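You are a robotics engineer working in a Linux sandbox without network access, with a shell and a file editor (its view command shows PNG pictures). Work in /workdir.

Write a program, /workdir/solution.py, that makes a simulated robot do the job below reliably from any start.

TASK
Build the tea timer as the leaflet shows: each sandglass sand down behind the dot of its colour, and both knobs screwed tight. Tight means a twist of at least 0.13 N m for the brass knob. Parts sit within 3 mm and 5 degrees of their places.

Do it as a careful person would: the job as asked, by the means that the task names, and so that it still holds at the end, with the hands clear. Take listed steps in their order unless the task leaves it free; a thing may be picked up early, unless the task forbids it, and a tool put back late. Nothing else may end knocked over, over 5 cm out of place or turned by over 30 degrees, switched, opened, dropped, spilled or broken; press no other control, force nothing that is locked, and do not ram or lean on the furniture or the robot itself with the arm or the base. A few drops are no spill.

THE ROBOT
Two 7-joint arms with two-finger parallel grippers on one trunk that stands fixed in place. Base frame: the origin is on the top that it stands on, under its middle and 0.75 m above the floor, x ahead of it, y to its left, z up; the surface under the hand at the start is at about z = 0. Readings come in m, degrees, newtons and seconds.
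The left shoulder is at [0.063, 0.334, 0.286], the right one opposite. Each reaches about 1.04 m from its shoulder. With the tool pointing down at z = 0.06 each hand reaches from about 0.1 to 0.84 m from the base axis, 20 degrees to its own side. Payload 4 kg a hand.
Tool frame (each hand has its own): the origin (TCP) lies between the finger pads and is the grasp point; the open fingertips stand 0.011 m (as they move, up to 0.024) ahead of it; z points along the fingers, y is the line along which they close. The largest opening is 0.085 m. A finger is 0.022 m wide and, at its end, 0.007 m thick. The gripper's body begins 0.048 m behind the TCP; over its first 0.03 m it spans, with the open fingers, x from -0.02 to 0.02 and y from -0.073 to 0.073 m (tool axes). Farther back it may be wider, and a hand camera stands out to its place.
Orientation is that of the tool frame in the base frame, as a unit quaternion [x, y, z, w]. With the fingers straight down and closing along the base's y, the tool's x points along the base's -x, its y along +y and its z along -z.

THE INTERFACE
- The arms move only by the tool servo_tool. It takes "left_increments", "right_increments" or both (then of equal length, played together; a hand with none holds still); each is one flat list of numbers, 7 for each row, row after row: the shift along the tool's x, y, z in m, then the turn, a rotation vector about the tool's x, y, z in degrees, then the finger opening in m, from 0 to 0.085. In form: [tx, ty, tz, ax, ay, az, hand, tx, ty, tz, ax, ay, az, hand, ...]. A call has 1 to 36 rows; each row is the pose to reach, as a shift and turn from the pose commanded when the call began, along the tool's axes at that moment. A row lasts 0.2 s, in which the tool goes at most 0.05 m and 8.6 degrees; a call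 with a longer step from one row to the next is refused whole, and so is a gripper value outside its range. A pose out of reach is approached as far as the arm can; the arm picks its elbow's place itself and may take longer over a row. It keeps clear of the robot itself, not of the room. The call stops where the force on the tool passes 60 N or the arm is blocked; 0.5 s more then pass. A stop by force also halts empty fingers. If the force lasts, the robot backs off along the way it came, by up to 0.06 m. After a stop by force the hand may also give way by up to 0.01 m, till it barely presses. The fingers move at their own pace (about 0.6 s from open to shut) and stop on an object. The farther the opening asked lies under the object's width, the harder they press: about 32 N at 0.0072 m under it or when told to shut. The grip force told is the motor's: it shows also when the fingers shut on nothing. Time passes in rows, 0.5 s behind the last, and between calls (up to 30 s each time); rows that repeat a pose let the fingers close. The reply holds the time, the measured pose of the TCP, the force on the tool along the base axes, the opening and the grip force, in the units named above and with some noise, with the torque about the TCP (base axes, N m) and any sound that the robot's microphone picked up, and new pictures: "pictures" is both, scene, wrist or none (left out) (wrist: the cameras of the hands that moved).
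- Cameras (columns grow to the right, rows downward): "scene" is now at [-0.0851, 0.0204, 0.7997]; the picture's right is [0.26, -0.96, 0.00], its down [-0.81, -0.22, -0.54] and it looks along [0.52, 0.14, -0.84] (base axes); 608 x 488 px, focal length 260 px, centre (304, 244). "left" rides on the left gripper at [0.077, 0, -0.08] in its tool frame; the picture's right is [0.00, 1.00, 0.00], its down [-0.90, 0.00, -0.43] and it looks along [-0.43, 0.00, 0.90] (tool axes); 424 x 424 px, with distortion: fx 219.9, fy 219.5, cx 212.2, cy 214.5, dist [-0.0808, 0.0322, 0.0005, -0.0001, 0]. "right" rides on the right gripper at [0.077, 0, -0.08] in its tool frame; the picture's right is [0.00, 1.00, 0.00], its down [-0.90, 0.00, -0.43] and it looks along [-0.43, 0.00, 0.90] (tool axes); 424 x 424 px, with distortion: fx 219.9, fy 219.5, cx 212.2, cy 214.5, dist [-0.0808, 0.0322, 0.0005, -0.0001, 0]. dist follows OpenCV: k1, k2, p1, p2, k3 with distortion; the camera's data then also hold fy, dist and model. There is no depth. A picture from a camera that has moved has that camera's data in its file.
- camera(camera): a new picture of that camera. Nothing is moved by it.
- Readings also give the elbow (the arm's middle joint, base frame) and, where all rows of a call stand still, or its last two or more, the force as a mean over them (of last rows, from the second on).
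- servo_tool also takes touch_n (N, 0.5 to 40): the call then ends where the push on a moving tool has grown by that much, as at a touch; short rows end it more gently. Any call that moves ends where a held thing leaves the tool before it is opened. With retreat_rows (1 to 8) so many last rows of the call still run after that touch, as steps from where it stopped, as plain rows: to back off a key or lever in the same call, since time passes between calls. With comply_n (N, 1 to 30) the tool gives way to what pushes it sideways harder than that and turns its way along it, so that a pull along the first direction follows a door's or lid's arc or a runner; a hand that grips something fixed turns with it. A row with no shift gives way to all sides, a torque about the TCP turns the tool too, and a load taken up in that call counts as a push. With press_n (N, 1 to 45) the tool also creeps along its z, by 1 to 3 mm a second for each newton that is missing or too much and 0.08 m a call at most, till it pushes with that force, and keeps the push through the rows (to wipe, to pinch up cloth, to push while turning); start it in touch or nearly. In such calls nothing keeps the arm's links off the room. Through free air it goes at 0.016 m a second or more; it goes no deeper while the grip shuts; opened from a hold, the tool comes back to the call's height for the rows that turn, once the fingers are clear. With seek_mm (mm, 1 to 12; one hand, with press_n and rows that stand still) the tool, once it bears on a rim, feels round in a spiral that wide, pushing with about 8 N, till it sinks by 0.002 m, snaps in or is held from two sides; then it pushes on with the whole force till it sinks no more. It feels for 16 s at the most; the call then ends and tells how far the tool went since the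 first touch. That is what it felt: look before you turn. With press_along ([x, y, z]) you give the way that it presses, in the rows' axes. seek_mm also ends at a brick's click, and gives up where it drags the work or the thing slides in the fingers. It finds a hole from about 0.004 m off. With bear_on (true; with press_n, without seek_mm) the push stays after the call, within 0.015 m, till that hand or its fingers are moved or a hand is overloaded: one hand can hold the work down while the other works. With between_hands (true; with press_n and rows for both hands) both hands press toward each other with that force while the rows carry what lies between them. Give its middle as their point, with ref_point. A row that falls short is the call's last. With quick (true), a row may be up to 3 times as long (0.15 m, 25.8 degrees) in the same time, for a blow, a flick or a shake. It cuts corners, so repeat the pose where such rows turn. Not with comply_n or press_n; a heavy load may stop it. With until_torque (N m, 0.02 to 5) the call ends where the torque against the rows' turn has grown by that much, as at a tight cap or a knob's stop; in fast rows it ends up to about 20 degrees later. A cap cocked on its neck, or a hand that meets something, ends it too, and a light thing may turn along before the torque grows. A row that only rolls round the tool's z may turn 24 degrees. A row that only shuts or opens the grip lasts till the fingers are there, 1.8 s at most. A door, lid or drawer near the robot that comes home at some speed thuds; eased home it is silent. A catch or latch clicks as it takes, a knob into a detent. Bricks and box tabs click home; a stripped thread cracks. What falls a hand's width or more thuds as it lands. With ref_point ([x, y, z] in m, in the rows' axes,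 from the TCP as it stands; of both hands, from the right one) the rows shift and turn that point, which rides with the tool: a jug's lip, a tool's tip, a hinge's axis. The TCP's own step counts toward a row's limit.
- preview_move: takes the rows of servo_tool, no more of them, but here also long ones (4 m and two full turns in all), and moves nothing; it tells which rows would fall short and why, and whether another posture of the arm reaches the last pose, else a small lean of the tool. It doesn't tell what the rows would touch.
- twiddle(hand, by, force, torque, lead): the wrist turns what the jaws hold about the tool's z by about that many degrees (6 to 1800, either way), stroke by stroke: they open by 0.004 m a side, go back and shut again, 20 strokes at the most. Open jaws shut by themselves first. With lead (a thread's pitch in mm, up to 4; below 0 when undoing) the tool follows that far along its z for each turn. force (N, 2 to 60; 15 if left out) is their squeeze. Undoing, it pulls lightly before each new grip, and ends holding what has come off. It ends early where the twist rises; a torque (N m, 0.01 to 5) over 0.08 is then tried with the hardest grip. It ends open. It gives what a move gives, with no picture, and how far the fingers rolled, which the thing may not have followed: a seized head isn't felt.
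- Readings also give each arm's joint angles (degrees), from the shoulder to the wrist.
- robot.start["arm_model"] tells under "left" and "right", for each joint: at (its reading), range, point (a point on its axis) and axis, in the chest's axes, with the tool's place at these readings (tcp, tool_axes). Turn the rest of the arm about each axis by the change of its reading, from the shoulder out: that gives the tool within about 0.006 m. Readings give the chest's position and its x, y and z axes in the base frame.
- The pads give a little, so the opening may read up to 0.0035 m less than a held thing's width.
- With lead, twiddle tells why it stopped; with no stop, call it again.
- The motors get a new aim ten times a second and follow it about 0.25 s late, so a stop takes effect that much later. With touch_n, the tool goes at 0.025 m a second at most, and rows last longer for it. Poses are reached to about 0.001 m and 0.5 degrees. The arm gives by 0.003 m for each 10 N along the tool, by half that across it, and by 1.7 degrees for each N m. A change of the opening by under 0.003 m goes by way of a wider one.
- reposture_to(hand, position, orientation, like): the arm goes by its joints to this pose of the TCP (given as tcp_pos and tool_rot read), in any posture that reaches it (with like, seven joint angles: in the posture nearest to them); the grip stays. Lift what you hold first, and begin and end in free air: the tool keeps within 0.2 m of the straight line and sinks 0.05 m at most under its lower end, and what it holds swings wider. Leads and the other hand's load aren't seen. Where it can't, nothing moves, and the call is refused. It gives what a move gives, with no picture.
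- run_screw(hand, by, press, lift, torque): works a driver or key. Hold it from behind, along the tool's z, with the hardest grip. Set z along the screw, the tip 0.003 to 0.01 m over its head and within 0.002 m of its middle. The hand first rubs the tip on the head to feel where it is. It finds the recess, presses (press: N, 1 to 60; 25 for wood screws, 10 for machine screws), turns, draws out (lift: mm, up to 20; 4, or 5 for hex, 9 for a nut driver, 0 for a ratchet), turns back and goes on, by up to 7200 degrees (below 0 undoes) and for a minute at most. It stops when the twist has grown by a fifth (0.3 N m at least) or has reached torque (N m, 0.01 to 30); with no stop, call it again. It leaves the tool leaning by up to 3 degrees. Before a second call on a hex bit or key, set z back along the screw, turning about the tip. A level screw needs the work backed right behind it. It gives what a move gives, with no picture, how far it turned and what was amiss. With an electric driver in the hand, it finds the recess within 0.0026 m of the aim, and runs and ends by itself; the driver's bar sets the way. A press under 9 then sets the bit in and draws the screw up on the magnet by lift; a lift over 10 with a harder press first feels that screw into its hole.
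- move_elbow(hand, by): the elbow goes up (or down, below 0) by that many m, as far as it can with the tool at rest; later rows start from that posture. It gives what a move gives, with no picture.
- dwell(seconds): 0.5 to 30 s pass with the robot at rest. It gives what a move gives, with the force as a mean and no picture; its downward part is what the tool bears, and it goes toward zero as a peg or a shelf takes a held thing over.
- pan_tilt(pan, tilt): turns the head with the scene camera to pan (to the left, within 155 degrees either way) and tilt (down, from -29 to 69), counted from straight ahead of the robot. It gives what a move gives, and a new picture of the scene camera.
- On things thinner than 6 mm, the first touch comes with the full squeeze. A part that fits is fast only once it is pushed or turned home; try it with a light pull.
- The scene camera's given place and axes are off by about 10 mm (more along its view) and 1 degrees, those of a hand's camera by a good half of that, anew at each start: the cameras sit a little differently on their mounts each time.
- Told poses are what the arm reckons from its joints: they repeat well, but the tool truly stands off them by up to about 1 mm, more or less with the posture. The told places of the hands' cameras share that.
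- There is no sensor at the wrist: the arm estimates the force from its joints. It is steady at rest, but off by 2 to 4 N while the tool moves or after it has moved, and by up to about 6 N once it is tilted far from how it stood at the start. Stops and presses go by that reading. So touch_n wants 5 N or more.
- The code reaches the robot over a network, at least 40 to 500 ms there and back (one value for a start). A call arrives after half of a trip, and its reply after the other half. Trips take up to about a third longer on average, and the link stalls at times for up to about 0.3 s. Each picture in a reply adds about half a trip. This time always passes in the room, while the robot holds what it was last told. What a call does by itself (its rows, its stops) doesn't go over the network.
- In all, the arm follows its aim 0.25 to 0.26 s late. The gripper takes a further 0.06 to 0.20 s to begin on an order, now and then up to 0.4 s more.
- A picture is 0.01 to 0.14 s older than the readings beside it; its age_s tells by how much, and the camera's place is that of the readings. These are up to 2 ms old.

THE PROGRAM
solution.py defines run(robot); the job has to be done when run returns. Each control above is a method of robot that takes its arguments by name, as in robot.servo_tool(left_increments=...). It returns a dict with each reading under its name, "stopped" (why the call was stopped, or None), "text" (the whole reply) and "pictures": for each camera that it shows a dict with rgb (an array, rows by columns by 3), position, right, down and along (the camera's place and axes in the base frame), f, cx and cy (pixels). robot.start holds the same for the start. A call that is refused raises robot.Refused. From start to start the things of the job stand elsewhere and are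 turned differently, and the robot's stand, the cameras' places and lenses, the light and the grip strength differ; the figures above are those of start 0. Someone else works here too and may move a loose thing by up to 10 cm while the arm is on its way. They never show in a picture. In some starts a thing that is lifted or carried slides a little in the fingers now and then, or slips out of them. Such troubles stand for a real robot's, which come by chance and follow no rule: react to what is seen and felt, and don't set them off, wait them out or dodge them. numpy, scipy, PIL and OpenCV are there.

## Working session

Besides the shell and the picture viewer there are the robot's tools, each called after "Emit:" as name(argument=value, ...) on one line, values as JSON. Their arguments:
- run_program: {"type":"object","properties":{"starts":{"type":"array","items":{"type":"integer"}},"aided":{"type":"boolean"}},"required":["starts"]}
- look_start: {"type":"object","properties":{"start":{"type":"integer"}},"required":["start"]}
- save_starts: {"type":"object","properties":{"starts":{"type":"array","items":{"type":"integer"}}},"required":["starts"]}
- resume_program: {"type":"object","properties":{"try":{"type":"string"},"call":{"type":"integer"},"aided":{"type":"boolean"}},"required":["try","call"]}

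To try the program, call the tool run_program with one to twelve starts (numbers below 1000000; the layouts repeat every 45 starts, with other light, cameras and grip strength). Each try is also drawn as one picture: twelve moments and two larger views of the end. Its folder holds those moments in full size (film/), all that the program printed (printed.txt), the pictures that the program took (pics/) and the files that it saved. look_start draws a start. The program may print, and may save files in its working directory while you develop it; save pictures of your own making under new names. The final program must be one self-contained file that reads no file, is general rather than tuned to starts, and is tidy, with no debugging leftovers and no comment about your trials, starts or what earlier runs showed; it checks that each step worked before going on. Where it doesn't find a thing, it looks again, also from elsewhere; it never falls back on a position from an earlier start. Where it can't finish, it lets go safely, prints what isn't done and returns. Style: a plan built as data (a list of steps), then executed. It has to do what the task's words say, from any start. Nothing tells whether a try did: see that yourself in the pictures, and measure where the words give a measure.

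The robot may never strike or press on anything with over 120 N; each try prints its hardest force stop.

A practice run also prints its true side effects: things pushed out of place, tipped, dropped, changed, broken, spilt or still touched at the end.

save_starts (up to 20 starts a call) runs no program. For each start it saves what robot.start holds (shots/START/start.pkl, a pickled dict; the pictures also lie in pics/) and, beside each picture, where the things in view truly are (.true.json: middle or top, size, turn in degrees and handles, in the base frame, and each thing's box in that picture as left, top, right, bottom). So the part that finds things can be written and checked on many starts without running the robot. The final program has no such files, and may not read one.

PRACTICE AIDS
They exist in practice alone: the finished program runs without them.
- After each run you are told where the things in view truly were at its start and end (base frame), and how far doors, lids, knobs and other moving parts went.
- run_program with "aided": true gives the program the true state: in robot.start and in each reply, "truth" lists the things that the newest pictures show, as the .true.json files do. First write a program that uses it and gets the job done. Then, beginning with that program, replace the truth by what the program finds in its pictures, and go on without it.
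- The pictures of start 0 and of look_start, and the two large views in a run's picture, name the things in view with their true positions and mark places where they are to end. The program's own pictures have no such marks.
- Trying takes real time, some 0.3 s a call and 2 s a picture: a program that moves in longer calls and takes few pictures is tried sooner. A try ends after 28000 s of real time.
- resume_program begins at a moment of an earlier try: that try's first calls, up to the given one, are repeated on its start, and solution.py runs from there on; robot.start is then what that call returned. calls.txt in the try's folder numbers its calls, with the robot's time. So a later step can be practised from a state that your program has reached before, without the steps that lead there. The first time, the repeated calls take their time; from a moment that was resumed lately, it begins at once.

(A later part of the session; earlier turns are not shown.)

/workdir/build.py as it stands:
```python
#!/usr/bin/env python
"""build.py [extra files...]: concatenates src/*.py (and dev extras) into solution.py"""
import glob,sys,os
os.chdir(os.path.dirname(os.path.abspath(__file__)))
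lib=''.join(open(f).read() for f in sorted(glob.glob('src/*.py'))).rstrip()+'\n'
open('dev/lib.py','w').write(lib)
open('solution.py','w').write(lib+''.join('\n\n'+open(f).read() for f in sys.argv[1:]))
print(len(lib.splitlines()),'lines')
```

```bash
cd /workdir && cat src/00_head.py src/40_parts.py src/45_find.py
```

```text
"""Builds the tea timer of the leaflet: sandglasses, pillars, top plate, knobs.

The job is the list PLAN at the end of this file. Every part is found with the hand
cameras, picked with a grasp that also suits its place, measured in the fingers, lowered
by touch and looked at again. Lengths are in metres and angles in degrees unless a table
says otherwise; a pose is a 4 x 4 matrix in the base frame.
"""
import contextlib
import itertools
from collections import Counter, namedtuple
from dataclasses import dataclass

import cv2
import numpy as np
from scipy import ndimage
from scipy.optimize import least_squares
from scipy.sparse.csgraph import dijkstra
from scipy.spatial.transform import Rotation

MM = 1e-3
X, Y, Z = np.eye(3)
HANDS = ("left", "right")


class Trouble(Exception):
    """A step did not work out as planned."""


class NoWay(Trouble):
    """An arm cannot get to where it is wanted; nothing has moved."""


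class FootMoved(Trouble):
    """The foot does not show where it was."""


class Missing(Trouble):
    """A part has been looked for everywhere in vain."""


# ---------------------------------------------------------------- the parts

GLASS_COLOURS = ("green", "yellow", "red")
FOOT_TOP, ROD_TOP = 0.024, 0.131
SOCKET_Y, ROD_Y = (0.04, 0.0, -0.04), (0.072, -0.072)
DOTS = np.array([(-0.027, y, FOOT_TOP) for y in SOCKET_Y])


def foot_pieces(colours):
    dots = [lathe(colour, [(8.25, z)], x, y) for colour, (x, y, z) in zip(colours, DOTS / MM)]
    rods = [lathe("yellow", profile, 0, y / MM) for y in ROD_Y
            for profile in ([(2.8, FOOT_TOP / MM), (2.8, 120)], [(2.6, 120), (2.6, ROD_TOP / MM)])]
    return dots + rods


def both_ends(colour, *profiles):
    return [lathe(colour, [(r, side * z) for r, z in profile]) for profile in profiles for side in (1, -1)]


def points_mm(xs, ys, zs):
    return np.array(list(itertools.product(xs, ys, zs))) * MM


def leanings(tilts, step=10):
    """Turns that lean a thing's axis by each of the tilts, toward every side."""
    return [turn(Z, bearing) @ turn(Y, tilt) for tilt in tilts for bearing in range(0, 360, step)]


def sand_sign(kind, pose, view, solids):
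    """Whether the lower bulb shows more of the glass's colour than the upper one."""
    caps = [silhouette(view, piece, pose) for piece in kind.pieces[:2]]
    tints = []
    for end in (-1, 1):
        points = carry(pose, points_mm((0, 4, -4), (0, 4, -4), end * np.array([14, 18, 22, 26])))
        pixels = view.project(points)
        clear = view.sees(points, solids) & (beyond(pixels, caps[0]) > 2) & (beyond(pixels, caps[1]) > 2)
        if clear.sum() < 4:
            return 0.0
        tints.append(np.median(sample(view.tints[kind.colour], pixels[clear])))
    return np.clip((tints[0] - tints[1]) / 0.25, -1, 1)


def hole_sign(kind, pose, view, solids):
    """Whether the knob's collar, where it faces the camera, shows its dark hole."""
    points = carry(pose, np.vstack([points_mm((-1, 1), (-1, 1), [-9.4]), lathe(None, [(5.5, -9.4)]).points]))
    if angle(-pose[:3, 2], view.pose[:3, 3] - points[0]) > 60 or not view.sees(points, solids).all():
        return 0.0
    light = sample(view.tints["light"], view.project(points))
    return 2 * ramp(np.median(light[4:]) - light[:4].min(), 0.15, 0.5) - 1


def no_sign(kind, pose, view, solids):
    return 0.0


# A way to hold a part: how little it is liked, and the tool's pose in the part's frame.
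Grasp = namedtuple("Grasp", "cost pose")


def grasps(width, *table, offset=0):
    """Each row: cost, lean off the axis, where the tool's line meets the axis, how far the tips go past it (mm)."""
    return [Grasp(cost, shift((offset * MM, 0, height * MM)) @ turn(Y, 180 + lean) @ shift(Z * (past * MM - fingertip(width))))
            for cost, tilt, height, past in table for lean in {tilt, -tilt}]


@dataclass(eq=False)
class Kind:
    """The build of a sort of part. Its own frame has the origin in its middle and z up as it is to sit."""
    name: str
    colour: str
    pieces: list
    solid: Solid
    inside: np.ndarray    # points that show its colour; a search hangs the first on a coloured spot
    beside: np.ndarray    # points around it that do not
    rests: list           # the ways it may be turned when it is found
    sign: callable        # how much a view speaks for a pose being the right way up, from -1 to 1
    width: float
    grasps: list          # those that will do for building it in
    holds: list           # those that only get it off the table
    spins: range = range(0, 360, 15)    # turns about its axis that leave it the same


def sandglass(colour):
    tube = lathe(None, [(11, -30.5), (11, 30.5)])
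    return Kind(colour + " sandglass", colour,
                both_ends(colour, [(11.9, 30.4), (11.9, 42.3)], [(6, 42.3), (5.5, 48)]) + [tube],
                drum(np.eye(4), 0.012, -0.048, 0.048),
                inside=points_mm((0, 6, -6), (0, 6, -6), (37, -37)),
                beside=np.vstack([points_mm((-16, 16), (-16, 16), (-37, 0, 37)), points_mm([0], [0], (-60, 0, 60))]),
                rests=[np.eye(4)] + leanings((68, 79, 90, 101, 112)), sign=sand_sign, width=0.024,
                grasps=grasps(0.024, (0, 0, 36, 12), (0.7, 20, 35, 9), (2, 35, 32, 4)),
                holds=grasps(0.024, (0, 90, -36, 9), (0.7, 72, -36, 6), (0.7, 108, -36, 6), (1.5, 55, -36, 3.5),
                             (1.5, 125, -36, 3.5), (2.5, 90, -8, 9), (3, 70, -8, 6), (3, 110, -8, 6),
                             (1, 180, -36, 12), (1.7, 160, -35, 9)))


GLASSES = {colour: sandglass(colour) for colour in GLASS_COLOURS}
PILLAR = Kind("pillar", "walnut",
              both_ends("walnut", [(7.5, 30.5), (9.6, 34.3), (9.6, 42.4)])
              + [lathe("walnut", [(6.5, -30), (8.8, -17), (9.3, 0), (8.8, 17), (6.5, 30)])],
              drum(np.eye(4), 0.01, -0.0425, 0.0425),
              inside=points_mm([0], [0], (0, 12, -12, 24, -24, 36, -36)),
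              beside=np.vstack([points_mm((-14, 14), (-14, 14), (-30, 0, 30)), points_mm((-4, 4), (-4, 4), (-54, 54))]),
              rests=[np.eye(4)] + leanings((70, 80, 90)), sign=no_sign, width=0.0195,
              grasps=grasps(0.0195, (0, 0, 36, 20), (0.7, 20, 32, 14), (2, 35, 32, 6)),
              holds=grasps(0.0195, (0, 90, -34, 7), (0.7, 72, -34, 4), (0.7, 108, -34, 4), (2, 90, -5, 7)))
PLATE = Kind("top plate", "walnut", [Piece(points_mm((-87, 87), (-20, 20), (-5.5, 5.5)), "walnut")],
             box((-0.087, -0.02, -0.0055), (0.087, 0.02, 0.0055)),
             inside=points_mm((0, 20, -20, 56, -56, 80, -80), (0, 13, -13), [0]),
             beside=np.vstack([points_mm((-70, 0, 70), (-29, 29), [0]), points_mm((-96, 96), (-12, 0, 12), [0])]),
             rests=[turn(Z, bearing) for bearing in range(0, 180, 4)],
             sign=no_sign, width=0.04, spins=range(0, 360, 180),
             grasps=grasps(0.04, (0, 0, 0, 8), (1, 15, 0, 6), (2, 30, 0, 4), (2.5, 45, 0, 2), (1.5, 0, 0, 3.5)),
             holds=[grasp for offset in (35, -35, 60, -60)
                    for grasp in grasps(0.04, (0, 0, 0, 7), (0.5, 15, 0, 6), (1, 30, 0, 4), (1.5, 45, 0, 2), offset=offset)])
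KNOB = Kind("brass knob", "yellow",
            [lathe("yellow", [(12.7, -2.8), (13.3, -2), (13.3, 8.7), (12.6, 9.6)]), lathe("yellow", [(7, -9.4), (7, -2.5)])],
            drum(np.eye(4), 0.0135, -0.0095, 0.0095),
            inside=points_mm((0, 7, -7), (0, 7, -7), (3.4, 0, 7)),
            beside=np.vstack([points_mm((-17, 17), (-17, 17), [3]), points_mm((-6, 6), (-6, 6), (-19, 19))]),
            rests=[np.eye(4), turn(X, 180)] + leanings((44, 90), 30), sign=hole_sign, width=0.0267,
            grasps=grasps(0.0267, (0, 0, 3.4, 7), (1, 20, 3.4, 6), (2, 35, 3.4, 4), (2.5, 55, 3.4, 4),
                          (3, 72, 3.4, 6), (3.5, 90, 3.4, 8)),
            holds=grasps(0.0267, (0, 90, 3.4, 8), (0.3, 108, 3.4, 6), (0.8, 125, 3.4, 4), (1, 72, 3.4, 6),
                         (1, 160, 3.4, 3), (1.5, 180, 3.4, 4)))
KINDS = [PLATE, *GLASSES.values(), PILLAR, KNOB]


def lowest(kind, poses):
    return carry(poses, np.vstack([piece.points for piece in kind.pieces]))[..., 2].min(-1)


def placed(kind, pose):
    return kind.solid._replace(pose=pose)


# ---------------------------------------------------------------- finding things

TRACKED, FOUND, SURE = 0.3, 0.45, 0.7  # shares of a thing's outline that the pictures bear out


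def lattice(low, high, cell):
    return np.stack(np.meshgrid(*[np.arange(a, b + 1e-9, cell) for a, b in zip(low, high)], indexing="ij"), -1)


def spot_foot(view, centre, span):
    """The best row of three dots on the foot's level: its score, the foot's pose and the dots' colours."""
    cell = 0.002
    grid = lattice((*(centre[:2] - span), FOOT_TOP), (*(centre[:2] + span), FOOT_TOP), cell)[:, :, 0]
    pixels = view.project(grid)
    radius = np.hypot(*np.mgrid[-8:9, -8:9])
    core, ring = radius <= 3, np.abs(radius - 7) <= 1
    blobs = {colour: cv2.filter2D(sample(view.colours[colour] * view.free, pixels), -1, core / core.sum() - ring / ring.sum())
             for colour in GLASS_COLOURS}
    best = (0.0, None, None)
    for bearing, colours in itertools.product(range(-80, 81, 4), itertools.permutations(GLASS_COLOURS)):
        facing = turn(Z, bearing)
        steps = np.round(carry(facing, DOTS - DOTS[1])[:, :2] / cell).astype(int)
        three = np.stack([np.roll(blobs[colour], -step, (0, 1)) for colour, step in zip(colours, steps)])
        score = 0.7 * three.min(0) + 0.3 * three.mean(0)
        if score.max() > best[0]:
            best = (score.max(), shift(grid.reshape(-1, 3)[np.argmax(score)]) @ facing @ shift(-DOTS[1]), colours)
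    return best


def calibrate(views, foot, colours):
    """Finds how a camera sits on its mount from its views of the foot, and with that the foot's pose."""
    mount = views[0].mount
    spots = [(view, *spot_foot(view, foot[:3, 3], 0.12)) for view in views]
    seen = [(view, view.project(carry(pose, DOTS))) for view, score, pose, order in spots if score > 0.35 and order == colours]
    if len(seen) < 3:
        return Fit(foot, 0.0)

    def moved(values):
        return foot @ shift((values[6] * MM, values[7] * MM, 0)) @ turn(Z, values[8])

    def misfit(values):
        mount[:] = values[:6] * np.repeat([0.006, 0.008], 3)
        return np.concatenate([(view.project(carry(moved(values), DOTS)) - pixels).ravel() for view, pixels in seen] + [values[:6]])

    values = least_squares(misfit, np.zeros(9), loss="soft_l1").x
    misfit(values)
    for view in views:
        view.mask_fingers()
    return fit(foot_pieces(colours), moved(values), views, (5, 5, 0.5, 0.1, 0.1, 3), mount=mount)


# A part as it was seen, and how much speaks for it.
Sighting = namedtuple("Sighting", "kind pose merit")


def sight(kind, pose, views, solids):
    """Fits a part that rests near the pose. Standing upright and a bottom that shows both speak for it."""
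    lean = 0.3 if abs(pose[2, 2]) > 0.999 else 15
    pose, support = fit(kind.pieces, pose, views, (8, 8, 8, lean, lean, 15), solids)
    if kind is PLATE and 0.15 < support < SURE:  # it may lie aslant
        pose, support = fit(kind.pieces, pose, views, (8, 8, 8, 8, 8, 15), solids, spans=(10, 8, 6, 4, 3, 2, 2))
    sign = np.mean([kind.sign(kind, pose, view, solids) for view in views])
    if kind.sign is sand_sign and sign < -0.5 * (pose[2, 2] > 0.9):
        pose, sign = pose @ turn(X, 180), -sign
    return Sighting(kind, pose, support + 0.06 * (pose[2, 2] > 0.999) + 0.15 * sign)


def search(kind, views, low, high, solids):
    """Fits of a part to the spots between two corners that show its colour in the views."""
    cell = 0.004
    grid = lattice(low, high, cell).astype(np.float32)
    total, count = 0.0, 0.0
    for view in views:
        pixels = view.project(grid)
        both = sample(np.dstack([np.log(view.colours[kind.colour] + 0.2) * view.free, view.free]), pixels)
        total, count = total + both[..., 0], count + both[..., 1]
    volume = (np.exp(total / np.maximum(count, 1e-6)) - 0.2) * (count > 1.9)
    blobs = ndimage.gaussian_filter(volume, 1.2) - ndimage.gaussian_filter(volume, 4)
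    peaks = (blobs > 0.1) & (blobs > 0.8 * ndimage.maximum_filter(blobs, 5))
    seeds = grid[peaks][np.argsort(-blobs[peaks])]
    seeds = seeds[distance(seeds, solids) > 0.006][:200000 // len(kind.rests)]
    rests = np.array(kind.rests) @ shift(-kind.inside[0])
    poses = (shift(seeds)[:, None] @ rests)[np.abs(seeds[:, 2:] + lowest(kind, rests) - 0.012) < 0.022]

    def shown(points):
        return ndimage.map_coordinates(volume, np.moveaxis((carry(poses, points) - low) / cell, -1, 0), order=1).mean(-1)

    score = shown(kind.inside) - shown(kind.beside)
    anchors, found, least = carry(poses, kind.inside[:1])[:, 0], [], 0.15
    for _ in range(10):
        if score.max(initial=0) < least:
            break
        top = score.max()
        spot = length(anchors - anchors[np.argmax(score)]) < 0.012
        near, best = np.where(spot & (score > 0.6 * top), score, 0), None
        while near.max() > 0 and (best is None or best.merit > 0.35):
            start = poses[np.argmax(near)]
            seen = sight(kind, start, views, solids)
            best = seen if best is None or seen.merit > best.merit else best
            near[angle(poses[:, :3, 2], start[:3, 2]) < 40] = 0
        score[spot] = 0
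        if best.merit > FOUND:
            found.append(best)
        if best.merit > SURE:
            least = max(least, 0.4 * top)
            score[distance(anchors, [placed(kind, best.pose)]) < 0.006] *= 0.7
    return found


def identify(wanted, views, low, high, solids, guesses):
    """Finds as many as it can of the wanted parts. Parts of one colour compete for the spots that show it."""
    wanted, found = list(wanted), []
    for group in ([PLATE], KINDS[1:]):
        candidates = [seen for kind in group if kind in wanted for seen in search(kind, views, low, high, solids)]
        candidates = [seen for seen in candidates if np.mean(distance(carry(seen.pose, seen.kind.inside), solids) < 0) < 0.4]
        candidates += [sight(guess.kind, guess.pose, views, solids) for guess in guesses if guess.kind in group]
        for seen in sorted(candidates, key=lambda seen: -seen.merit):
            taken = distance(carry(seen.pose, seen.kind.inside), [placed(*rival[:2]) for rival in found]).min() < 0
            if seen.kind in wanted and seen.merit > FOUND and not taken:
                wanted.remove(seen.kind)
                found.append(seen)
                solids = solids + [placed(seen.kind, seen.pose)]
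    return found
```

```bash
cd /workdir && cat src/50_rig.py; cat dev/t46.py; cat dev/x_log.py; cat dev/x_drop.py
```

```text
# ---------------------------------------------------------------- moving

CAMERA = np.array([0.077, 0, -0.08])
AIMS = along(CAMERA, [(-0.26, side, 0.97) for side in (0, 0.45, -0.45)])  # into the clear part of a hand's picture
WIDE_OPEN = 0.085
PARKED = np.array([4.0, -22, 0, 80, 0, 65, 0])  # joint angles: high over its own shoulder, out of the other's way
ESCAPES = unit(np.array([Z, Z + X, Z - X, Z + Y, Z - Y]))  # the ways in which a hand may get out of a tight spot
TRAVEL_GAP, VIEW_GAP = 0.015, 0.02
NOTHING = np.zeros((0, 4))

# A way to a pose: its cost, and the joint angles at the pose and at the end of each move that starts there.
Reach = namedtuple("Reach", "cost pose joints ends")
OUT_OF_REACH = Reach(np.inf, None, None, None)


def other(hand):
    return HANDS[1 - HANDS.index(hand)]


class Rig:
    """The robot's controls, with moves that keep clear of what `scenery` returns."""

    def __init__(self, robot, scenery):
        self.robot, self.state, self.scenery = robot, robot.start, scenery
        self.arms = {hand: Arm(hand, robot.start) for hand in HANDS}
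        self.opening = {hand: WIDE_OPEN for hand in HANDS}
        self.load = {hand: NOTHING for hand in HANDS}
        self.random = np.random.default_rng(0)
        head = np.array(robot.start["pictures"]["scene"]["position"])
        self.stand = [drum(np.eye(4), 0.065, 0, 0.08), box((-0.06, -0.04, 0.06), (0.095, 0.04, 0.12)),
                      capsule((0.005, 0, 0.1), head, 0.035), capsule(head, head + 0.1 * Z, 0.12),
                      box((-2, -0.01, 0), (-0.1, 0.01, 2)), box((-2, -2, 0), (-0.33, 2, 2))]
        self.stand += [capsule(arm.shoulder * (1, 1, 0), arm.shoulder, 0.055) for arm in self.arms.values()]

    def pose(self, hand):
        turned = Rotation.from_quat(self.state[hand + "_tool_rot"]).as_rotvec()
        return shift(self.state[hand + "_tcp_pos"]) @ spin(turned)

    def joints(self, hand):
        return np.array(self.state[hand + "_joint angles"])

    def balls(self, hand):
        return np.vstack([hand_balls(self.state[hand + "_opening"]), self.load[hand]])

    def obstacles(self, hand, alone=False):
        """All that the arm has to keep clear of; if `alone`, once the other arm is parked."""
        rival = other(hand)
        joints = PARKED if alone else self.joints(rival)
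        solids = self.stand + self.scenery() + self.arms[rival].solids(joints, self.state[rival + "_opening"])
        if len(self.load[rival]):
            solids.append(capsule(*carry(self.arms[rival].frames(joints)[2], self.load[rival][[0, -1], :3]), 0.022))
        return solids

    def call(self, control, **arguments):
        """Runs a control and tells why it stopped early, if it did."""
        try:
            self.state = getattr(self.robot, control)(**arguments)
        except self.robot.Refused as refusal:
            raise NoWay(f"{control} was refused: {refusal}") from None
        return self.state["stopped"]

    def rows(self, hand, steps, **options):
        rows = np.c_[steps[:, :3, 3], np.degrees(rotation_vector(steps)), np.full(len(steps), self.opening[hand])]
        return self.call("servo_tool", **{hand + "_increments": rows.ravel().tolist()}, **options)

    def slide(self, hand, goal, stride=0.02, **options):
        """Moves the tool in a straight line, `stride` per row."""
        while True:
            step = np.linalg.inv(self.pose(hand)) @ goal
            count = int(max(length(step[:3, 3]) / stride, np.degrees(length(rotation_vector(step))) / 8)) + 1
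            stopped = self.rows(hand, between(np.eye(4), step, count)[:36], **options)
            if stopped or count <= 36:
                return stopped

    def hold_still(self, hand, count, **options):
        return self.rows(hand, np.tile(np.eye(4), (count, 1, 1)), **options)

    def grip(self, hand, opening):
        if opening != self.opening[hand]:
            self.opening[hand] = opening
            self.hold_still(hand, 4)
        return self.state[hand + "_opening"]

    def reach(self, hand, pose, ends, balls, solids, gap=0.0):
        """The best posture for a pose from which the servo can also go straight to each of the `ends`."""
        arm = self.arms[hand]
        joints, cost = arm.postures(pose, solids)
        cost = cost + np.abs(joints - self.joints(hand)).max(-1) / 300
        best = [i for i in np.argsort(cost)[:10] if np.isfinite(cost[i])]
        if not best:
            return OUT_OF_REACH
        lines = [between(pose, end, 9) for end in ends]
        tracks = [arm.follow(joints[best], [pose], 4)]
        tracks += [arm.follow(tracks[0][:, 0], line) for line in lines]
        every = np.concatenate(tracks, 1)
        error = np.abs(arm.frames(every)[2] - np.concatenate([[pose], *lines])).max((1, 2, 3))
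        tight = crowding(arm.gaps(every, balls, solids) - gap, np.r_[LINK_RADII, balls[:, 3]])
        cost = np.where(error < 0.002, cost[best] + (arm.strain(every) + tight).max(-1), np.inf)
        i = np.argmin(cost)
        return Reach(cost[i], pose, tracks[0][i, 0], [track[i, -1] for track in tracks[1:]])

    def easiest(self, hand, poses, ends, balls, solids):
        """The best reach among several poses, each with its own ends."""
        every = np.stack([poses, *ends], 1)
        rough = crowding(ball_gaps(every, balls, solids), balls[:, 3]).max(-1)
        free = np.flatnonzero(np.isfinite(rough))
        if len(free):
            rough[free] += self.arms[hand].postures(every[free], solids)[1].min(-1).max(-1)
        best = OUT_OF_REACH
        for i in np.argsort(rough)[:6]:
            if rough[i] + 0.3 < best.cost:
                best = min(best, self.reach(hand, poses[i], every[i, 1:], balls, solids), key=lambda way: way.cost)
        return best

    def route(self, hand, goal, barred):
        """Stops in joint space that lead to the goal without the barred legs, by a roadmap that is checked as needed."""
        arm, start = self.arms[hand], self.joints(hand)
        balls, solids = self.balls(hand), self.obstacles(hand)
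        stops = [start, goal, PARKED]
        for joints, way in itertools.product((start, goal), ESCAPES):
            line = shift(np.arange(1, 9)[:, None] * 0.03 * way) @ arm.frames(joints)[2]
            stops += list(arm.follow(joints, line)[[1, 3, 7]])
        stops, checked = np.array(stops), {}
        for _ in range(6):
            gaps = np.minimum(arm.gaps(stops, balls, solids).min(-1) - 0.001, TRAVEL_GAP)
            usable = (gaps >= TRAVEL_GAP) & np.isfinite(arm.strain(stops))
            usable[:2] = True
            weights = (np.abs(stops[:, None] - stops).max(-1) + 20) * np.outer(usable, usable)
            while True:
                for (i, j), free in checked.items():
                    weights[i, j] *= free
                before = dijkstra(weights, indices=0, return_predecessors=True)[1]
                path = [1]
                while before[path[0]] >= 0:
                    path.insert(0, before[path[0]])
                if path[0] != 0:
                    break
                for i, j in zip(path, path[1:]):
                    if (i, j) not in checked:
                        line = np.linspace(stops[i], stops[j], int(np.abs(stops[i] - stops[j]).max() / 1.5) + 2)
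                        checked[i, j] = (arm.gaps(line, balls, solids).min() >= min(gaps[i], gaps[j])
                                         and all(np.abs(stops[[i, j]] - leg).max() > 10 for leg in barred))
                if all(checked[leg] for leg in zip(path, path[1:])):
                    return stops[path]
            pairs = self.random.choice(stops[usable], (2, 25))
            blend = pairs[0] + self.random.random((25, 1)) * (pairs[1] - pairs[0])
            stops = np.vstack([stops, blend + self.random.normal(0, 20, (25, 7))])
        raise NoWay(f"the {hand} arm has no free way")

    def travel(self, hand, goal):
        """Takes the arm to the joint angles through free air, by another route where the robot refuses one."""
        barred = []
        for _ in range(6):
            stops = self.route(hand, goal, barred)
            for leg in zip(stops, stops[1:]):
                if not self._swing(hand, *leg):
                    barred.append(leg)
                    break
            else:
                return
        raise NoWay(f"the {hand} arm has no free way")

    def _swing(self, hand, start, end):
        """One leg in joint space, split as long as the tool would stray far. Tells whether it ended as planned."""
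        joints = np.linspace(start, end, 21)
        tools = self.arms[hand].frames(joints)[2]
        track = tools[:, :3, 3]
        line = np.linspace(track[0], track[-1], 21)
        if length(track - line).max() > 0.12 or track[:, 2].min() < line[:, 2].min() - 0.03:
            return self._swing(hand, start, joints[10]) and self._swing(hand, joints[10], end)
        if np.abs(end - start).max() > 0.2:
            quaternion = Rotation.from_matrix(tools[-1, :3, :3]).as_quat()
            try:
                stopped = self.call("reposture_to", hand=hand, position=track[-1].tolist(),
                                    orientation=quaternion.tolist(), like=end.tolist())
            except NoWay:
                return False
            if stopped:
                raise Trouble(f"the {hand} arm was stopped: {stopped}")
        return np.abs(self.joints(hand) - end).max() < 25

    def face(self, hand, target, reach, slants, dislike, reserved=()):
        """Takes the camera to a clear view of the target, from a direction that `dislike` puts little cost on."""
        solids, balls = self.obstacles(hand) + list(reserved), self.balls(hand)
        rays = np.array([leaning[:3, 2] for leaning in leanings(180 - np.array(slants), 20)])
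        reaches = reach * np.array([1, 1.2, 1.45])
        lines = target - rays[:, None] * np.arange(0.02, reach, 0.005)[:, None]
        cost = dislike(rays) + 4 * (1 - ramp(distance(lines, solids)[:, 6:].min(-1), 0, 0.02))
        cost += 2 * (distance(lines[:, :6], reserved).min(-1) < 0.002)
        cameras = along(target - reaches[:, None, None] * rays, rays)
        poses = cameras[:, :, None, None] @ turn(Z, np.arange(0, 360, 45))[:, None] @ np.linalg.inv(AIMS)
        cost = cost[:, None, None] + np.array([0, 1, 2.2])[:, None, None, None] + np.tile([0, 0.8, 0.8], (8, 1))
        poses, cost = poses.reshape(-1, 4, 4), cost.ravel()
        free = np.flatnonzero(ball_gaps(poses, balls, solids).min(-1) > VIEW_GAP + 0.003)
        free = free[np.argsort(cost[free])[:1000]]
        joints, awkward = self.arms[hand].postures(poses[free], solids)
        cost = cost[free] + (1.5 * awkward + np.abs(joints - self.joints(hand)).max(-1) / 80).min(-1)
        for i in free[np.argsort(cost)[:min(np.isfinite(cost).sum(), 25)]]:
            way = self.reach(hand, poses[i], [], balls, solids, VIEW_GAP)
            if np.isfinite(way.cost):
                with contextlib.suppress(NoWay):
                    self.travel(hand, way.joints)
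                    return True
        return False

    def park(self, hand):
        """Takes an arm out of the way. Where it is hemmed in, the other arm goes first, and then it rises by touch."""
        for attempt, name in enumerate([hand, other(hand)] * 4):
            if attempt > 2 and self.pose(name)[2, 3] < 0.33:
                self.slide(name, raised(self.pose(name), 0.05), 0.005, touch_n=10)
            with contextlib.suppress(NoWay):
                if np.abs(self.joints(name) - PARKED).max() > 10:
                    self.travel(name, PARKED)
                if name == hand:
                    return
        raise NoWay(f"the {hand} arm is hemmed in")

    def snap(self, hand, mount):
        picture = self.robot.camera(camera=hand)["pictures"][hand]
        near = [name for name in HANDS if length(self.pose(name)[:3, 3] - self.pose(hand)[:3, 3]) < 0.3]
        return View(picture, mount, [(self.pose(name), self.state[name + "_opening"]) for name in near])


"""t46.py dirs : the last review of a run (job, part, seat), and a picture of it"""
from restore import *
def last_case(d,n=10**6):
    S=[s for s in snaps(d) if s['name']=='review' and s['n']<=n][-1]; job=job_at(d,S)
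    F=[s for s in snaps(d) if s['name']=='fetch' and s['n']<=S['n']][-1]; seat=seat_of(F['seat'])
    after=[s for s in snaps(d) if s['n']>=S['n'] and s['name']!='review']
    if after: apply(job,after[0])
    part=min((p for p in job.bench.loose if p.kind is seat.kind),key=lambda p:length(p.pose[:3,3]-job.last_place))
    return job,part,seat,S['n']
if __name__=='__main__':
    ims=[]
    for d in sys.argv[1:]:
        job,part,seat,n=last_case(d); T=full(d); t=truth_at(d,n,part.kind,part.pose[:3,3])
        print(d,n,part.kind.name,f'{part.merit:.2f}',(part.pose[:3,3]-job.bench.foot[:3,3])*1000,'axis',part.pose[:3,2]*100,'true',t and (np.array(t['centre'])-job.bench.foot[:3,3])*1000,t and t['tilt'])
        name,a,r=T[n]; ims.append(lab(gam(r['pictures'][a['camera']]['rgb'])[::-1,::-1],f'{d} call {n}'))
    montage(ims,3)
import pickle,time,traceback,functools
np.set_printoptions(precision=1,suppress=True,linewidth=250)
_run=run
_TN={'pillar':'turned pillar','top plate':'walnut top plate'}
class _Abort(BaseException): pass
class _Rec:
    def __init__(s,r,save=True):
        s.r=r; s.Refused=r.Refused; s.start=r.start; s.n=0; s.truth={}; s.t=0; s.pics=0; s.raises=0; s.seen={}; s.handled=set(); s.lastheld=0
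        s.f=open('tape.pkl','wb') if save else None; s.g=open('snaps.pkl','wb') if save else None; s.log=open('log.txt','w'); s.dump(('start',{},dict(r.start)))
    def dump(s,x):
        if s.f: pickle.dump(x,s.f); s.f.flush()
    def say(s,*a): print(f'[{s.n} t{s.t:.0f}]',*a,file=s.log,flush=True)
    def __getattr__(s,name):
        def call(**a):
            s.n+=1
            if s.t>_LIMIT[0] or s.raises>_LIMIT[1]: raise _Abort()
            try: rep=getattr(s.r,name)(**a)
            except s.Refused as e: s.dump((name,a,str(e))); s.say('REFUSED',name,e); raise
            s.dump((name,a,dict(rep))); s.t=rep.get('time_s',s.t)
            if name=='camera':
                s.pics+=1; new={}
                for t in rep.get('truth') or []: new.setdefault(t['name'],[]).append(t)
                held=s.job.held and _TN.get(s.job.held.kind.name,s.job.held.kind.name)
                for k,v in new.items():
                    for t in v:
                        old=s.seen.setdefault(k,[]); d=min([length(np.array(t['centre'])-u) for u in old],default=0); old.append(np.array(t['centre']))
                        if d>0.008 and k!=held and k not in s.handled and (k not in('turned pillar','brass knob','stoneware cup') or s.pics>25): s.say('MOVED',k,round(d*1000),t['centre'],t.get('tilt'))
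                s.handled={held} if held else s.handled if s.job.bench.foot is not None and s.n-s.lastheld<8 else set()
                if held: s.lastheld=s.n
                for k,v in new.items(): s.truth[k]=(v+[t for t in s.truth.get(k,[]) if all(length(np.array(t['centre'])-u['centre'])>0.02 for u in v)])[:2 if k in('turned pillar','brass knob') else 1]
            if rep.get('stopped') and 'changed by as much' not in rep['stopped']: s.say('STOP',name,rep['stopped'][:150])
            for l in rep.get('text','').split('\n'):
                if any(k in l.lower() for k in('sound','thud','heard','click','crack','sank','felt','short')) and 'changed by as much' not in l: s.say('TXT',l[:170])
            return rep
        return call
    def err(s,kind,pose):
        ts=s.truth.get(_TN.get(kind.name,kind.name))
        if not ts: return ''
        t=min(ts,key=lambda t:length(pose[:3,3]-t['centre']))
        return f"err{(pose[:3,3]-t['centre'])*1000} tilt {angle(pose[:3,2],Z):.0f}/{t['tilt']}"
    def snapshot(s,name,a):
        if not s.g: return
        j=s.job; b=j.bench; r=j.rig; seat=lambda x:(x.kind.name,*x[1:])
        d=dict(n=s.n,name=name,seat=seat(a[0]) if a and isinstance(a[0],Seat) else None,mounts=b.mounts,room=[tuple(x) for x in b.room],unseen=[tuple(x) for x in b.unseen],foot=b.foot,colours=b.colours,unused=[k.name for k in b.unused],
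               loose=[seat(x) for x in b.loose],built=[seat(x) for x in b.built.values()],held=j.held and (j.held.hand,j.held.kind.name,j.held.pose),last=j.last_place,origin=j.origin,correction=j.correction,opening=r.opening)
        pickle.dump(d,s.g); s.g.flush()
_LIMIT=[2300,7]
def _hook(cls,name,after,snap=False):
    raw=getattr(cls,name)
    def f(self,*a,**k):
        if snap: R.snapshot(name,a)
        try: r=raw(self,*a,**k)
        except Trouble as e:
            if not getattr(e,'said',0): R.say('RAISE',name,e); e.said=1
            if name in('build','tighten','survey'): R.raises+=1
            raise
        after(self,r,*a,**k); return r
    setattr(cls,name,f)
def _install():
    global fit,borne_out
    rawfit=fit; rawb=borne_out; R.bs=[]
    def fit(*a,**k):
        r=rawfit(*a,**k); R.last=r; return r
    def borne_out(*a):
        r=rawb(*a); R.bs.append(r); return r
    def bs():
        r='/'.join(f'{b:.2f}' for b in R.bs[:2])+(f' wide {np.reshape(R.bs[2:],(-1,2)).mean(1).max():.2f}' if R.bs[2:] and len(R.bs)%2==0 else ''); R.bs.clear(); return r
    _hook(Job,'__init__',lambda s,*a:setattr(R,'job',s))
    _hook(Bench,'calibrate',lambda s,r,h:R.say('calib',h,s.mounts[h][:3]*1000,np.degrees(s.mounts[h][3:]),s.foot[:3,3]*1000,round(R.last.support,2)))
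    _hook(Bench,'review',lambda s,r,v,*a:R.say('review',len(v),' | '.join(f'{x.kind.name} {x.merit:.2f} {R.err(x.kind,x.pose)}' for x in r)),True)
    _hook(Bench,'track_foot',lambda s,r,*a:setattr(R,'foot',f"foot {s.foot[:2,3]*1000} {np.degrees(rotation_vector(s.foot))[2]:.1f} s{R.last.support:.2f}") or r or R.say('  LOST',R.foot),True)
    _hook(Job,'choose',lambda s,r,p,*a:p.merit and R.say('choose',p.kind.name,p.pose[:3,3]*1000,r.hand,round(r.cost,1),*(() if r.hand is None else ('lean',round(angle(r.way.pose[:3,2],-p.pose[:3,2])),'open',round(r.opening*1000)))))
    _hook(Job,'pick',lambda s,r,*a:R.say('picked',s.held.hand,'open',s.rig.state[s.held.hand+'_opening'],'grip',s.rig.state[s.held.hand+'_grip_force'],'in hand',s.held.pose[:3,3]*1000,np.degrees(s.held.pose[:3,2])),True)
    _hook(Job,'gauge',lambda s,r,seat:R.say('  gauge',R.foot,'part',bs(),s.held.pose[:3,3]*1000,np.degrees(s.held.pose[0,2]).round(1),'off',(s.held_pose()[:3,3]-s.bench.seat_pose(seat)[:3,3])*1000,R.err(seat.kind,s.held_pose())),True)
    st=lambda s:('F',np.array(s.rig.state[s.held.hand+'_ft_force']),'at',s.held_pose()[:3,3]*1000)
    _hook(Job,'lower',lambda s,r,seat:R.say('  lower',bool(s.rig.state['stopped']),round((s.height()-seat.height)*1000,1),*st(s)))
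    _hook(Job,'press',lambda s,r,**k:R.say('  PRESS',k,*st(s)))
    _hook(Bench,'seated',lambda s,r,seat,v:R.say('seated',seat.kind.name[:3],r,round(R.last.support,2),(R.last.pose[:3,3]-s.seat_pose(seat)[:3,3])*1000,R.err(seat.kind,R.last.pose),R.foot),True)
    _hook(Job,'hand_over',lambda s,r,*a:R.say('handed over',s.held.hand,bs(),'open',s.rig.state[s.held.hand+'_opening'],s.held.pose[:3,3]*1000,np.degrees(s.held.pose[:3,2])),True)
    _hook(Job,'let_go',lambda s,r,*a:R.say('  let go',s.last_place*1000))
    _hook(Rig,'face',lambda s,r,h,*a:r or R.say('no view',h))
    _hook(Rig,'call',lambda s,r,c,**a:c=='twiddle' and R.say('twiddle',s.state['fingers rolled'],r,s.pose(a['hand'])[:3,3]*1000,R.foot))
    raws=Rig.slide
    def slide(s,h,goal,*a,**k):
        r=raws(s,h,goal,*a,**k); e=(s.pose(h)[:3,3]-goal[:3,3])*1000
        if not r and length(e)>2: R.say('  slide off',e,s.joints(h))
        return r
    Rig.slide=slide
    for n in('insert','fetch','tighten','check_row','bring','survey','build','put_aside','measure'): _hook(Job,n,lambda *a:None,True)
    _hook(Rig,'route',lambda *a:None)
    PLAN[:]=[s._replace(action=getattr(Job,s.action.__name__)) for s in PLAN]
def run(robot,save=True):
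    global R
    R=_Rec(robot,save); _install(); t0=time.time(); c0=time.process_time()
    try: _run(R)
    except _Abort: print('WATCHDOG')
    except Exception: traceback.print_exc(file=R.log); R.log.flush(); print('CRASH',traceback.format_exc()[-300:])
    print(R.n,'calls',R.pics,'pics',round(R.t),'s sim',round(time.time()-t0),'s real',round(time.process_time()-c0),'s cpu')
# practice only: lets each part go once, at a random moment after it was picked, and skips the screwing
_LIMIT[:]=[3200,22]
PLAN[:]=[s for s in PLAN if s.action is not Job.tighten]
_rng=np.random.default_rng(int(time.time()*1000)%100000+__import__('os').getpid()); _D=dict(budget=None,count=Counter())
_pick=Job.pick
def _p(s,*a):
    _pick(s,*a); k=s.held.kind; _D['count'][k]+=1
    _D['budget']=_rng.choice([0,_rng.uniform(3,30),_rng.uniform(3,30),_rng.uniform(30,110)]) if _D['count'][k]==1 and _rng.random()<0.85 or k is KNOB and _D['count'][k]==3 else None
Job.pick=_p
_sw=Rig._swing
def _s(s,hand,start,end):
    if _D['budget'] is None or not len(s.load[hand]): return _sw(s,hand,start,end)
    way=np.abs(end-start).max()
    if way<=_D['budget']:
        b=_D['budget']; _D['budget']=None; r=_sw(s,hand,start,end); _D['budget']=b-way; return r
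    f=_D['budget']/way; _D['budget']=None; mid=start+f*(end-start); _sw(s,hand,start,mid)
    more=np.linspace(mid,mid+(end-start)*min(1-f,10/way),5)[1:]; T=s.arms[hand].frames(more)[2]
    steps=np.linalg.inv(s.arms[hand].frames(mid)[2])@T if f else np.tile(np.eye(4),(4,1,1))
    o=s.opening[hand]; s.opening[hand]=R.job.held.kind.width+0.005; R.say('DROP',R.job.held.kind.name,R.job.held_pose()[:3,3]*1000)
    s.rows(hand,steps); s.hold_still(hand,2); s.grip(hand,o); raise Trouble('dropped')
Rig._swing=_s
_ins=Job.gauge
def _g(s,*a): _D['budget']=None; return _ins(s,*a)
Job.gauge=_g
print=(lambda raw:lambda *a,**k:None if str(a[0]).endswith('dropped.') else raw(*a,**k))(print)
```

```bash
cd /workdir && python build.py && grep -c "pickle\|truth" solution.py; grep -h MOVED runs/01[4-6]*/log.txt | awk '{$1="";$2="";print}' | cut -c1-60 | awk '{print $2,$3}' | sort | uniq -c
```

```text
1666 lines
0
      7 brass knob
      1 green sandglass
      2 k!=held and
      1 red sandglass
      1 slate timer
      5 tea bag
      2 turned pillar
      1 walnut top
      2 yellow sandglass
```

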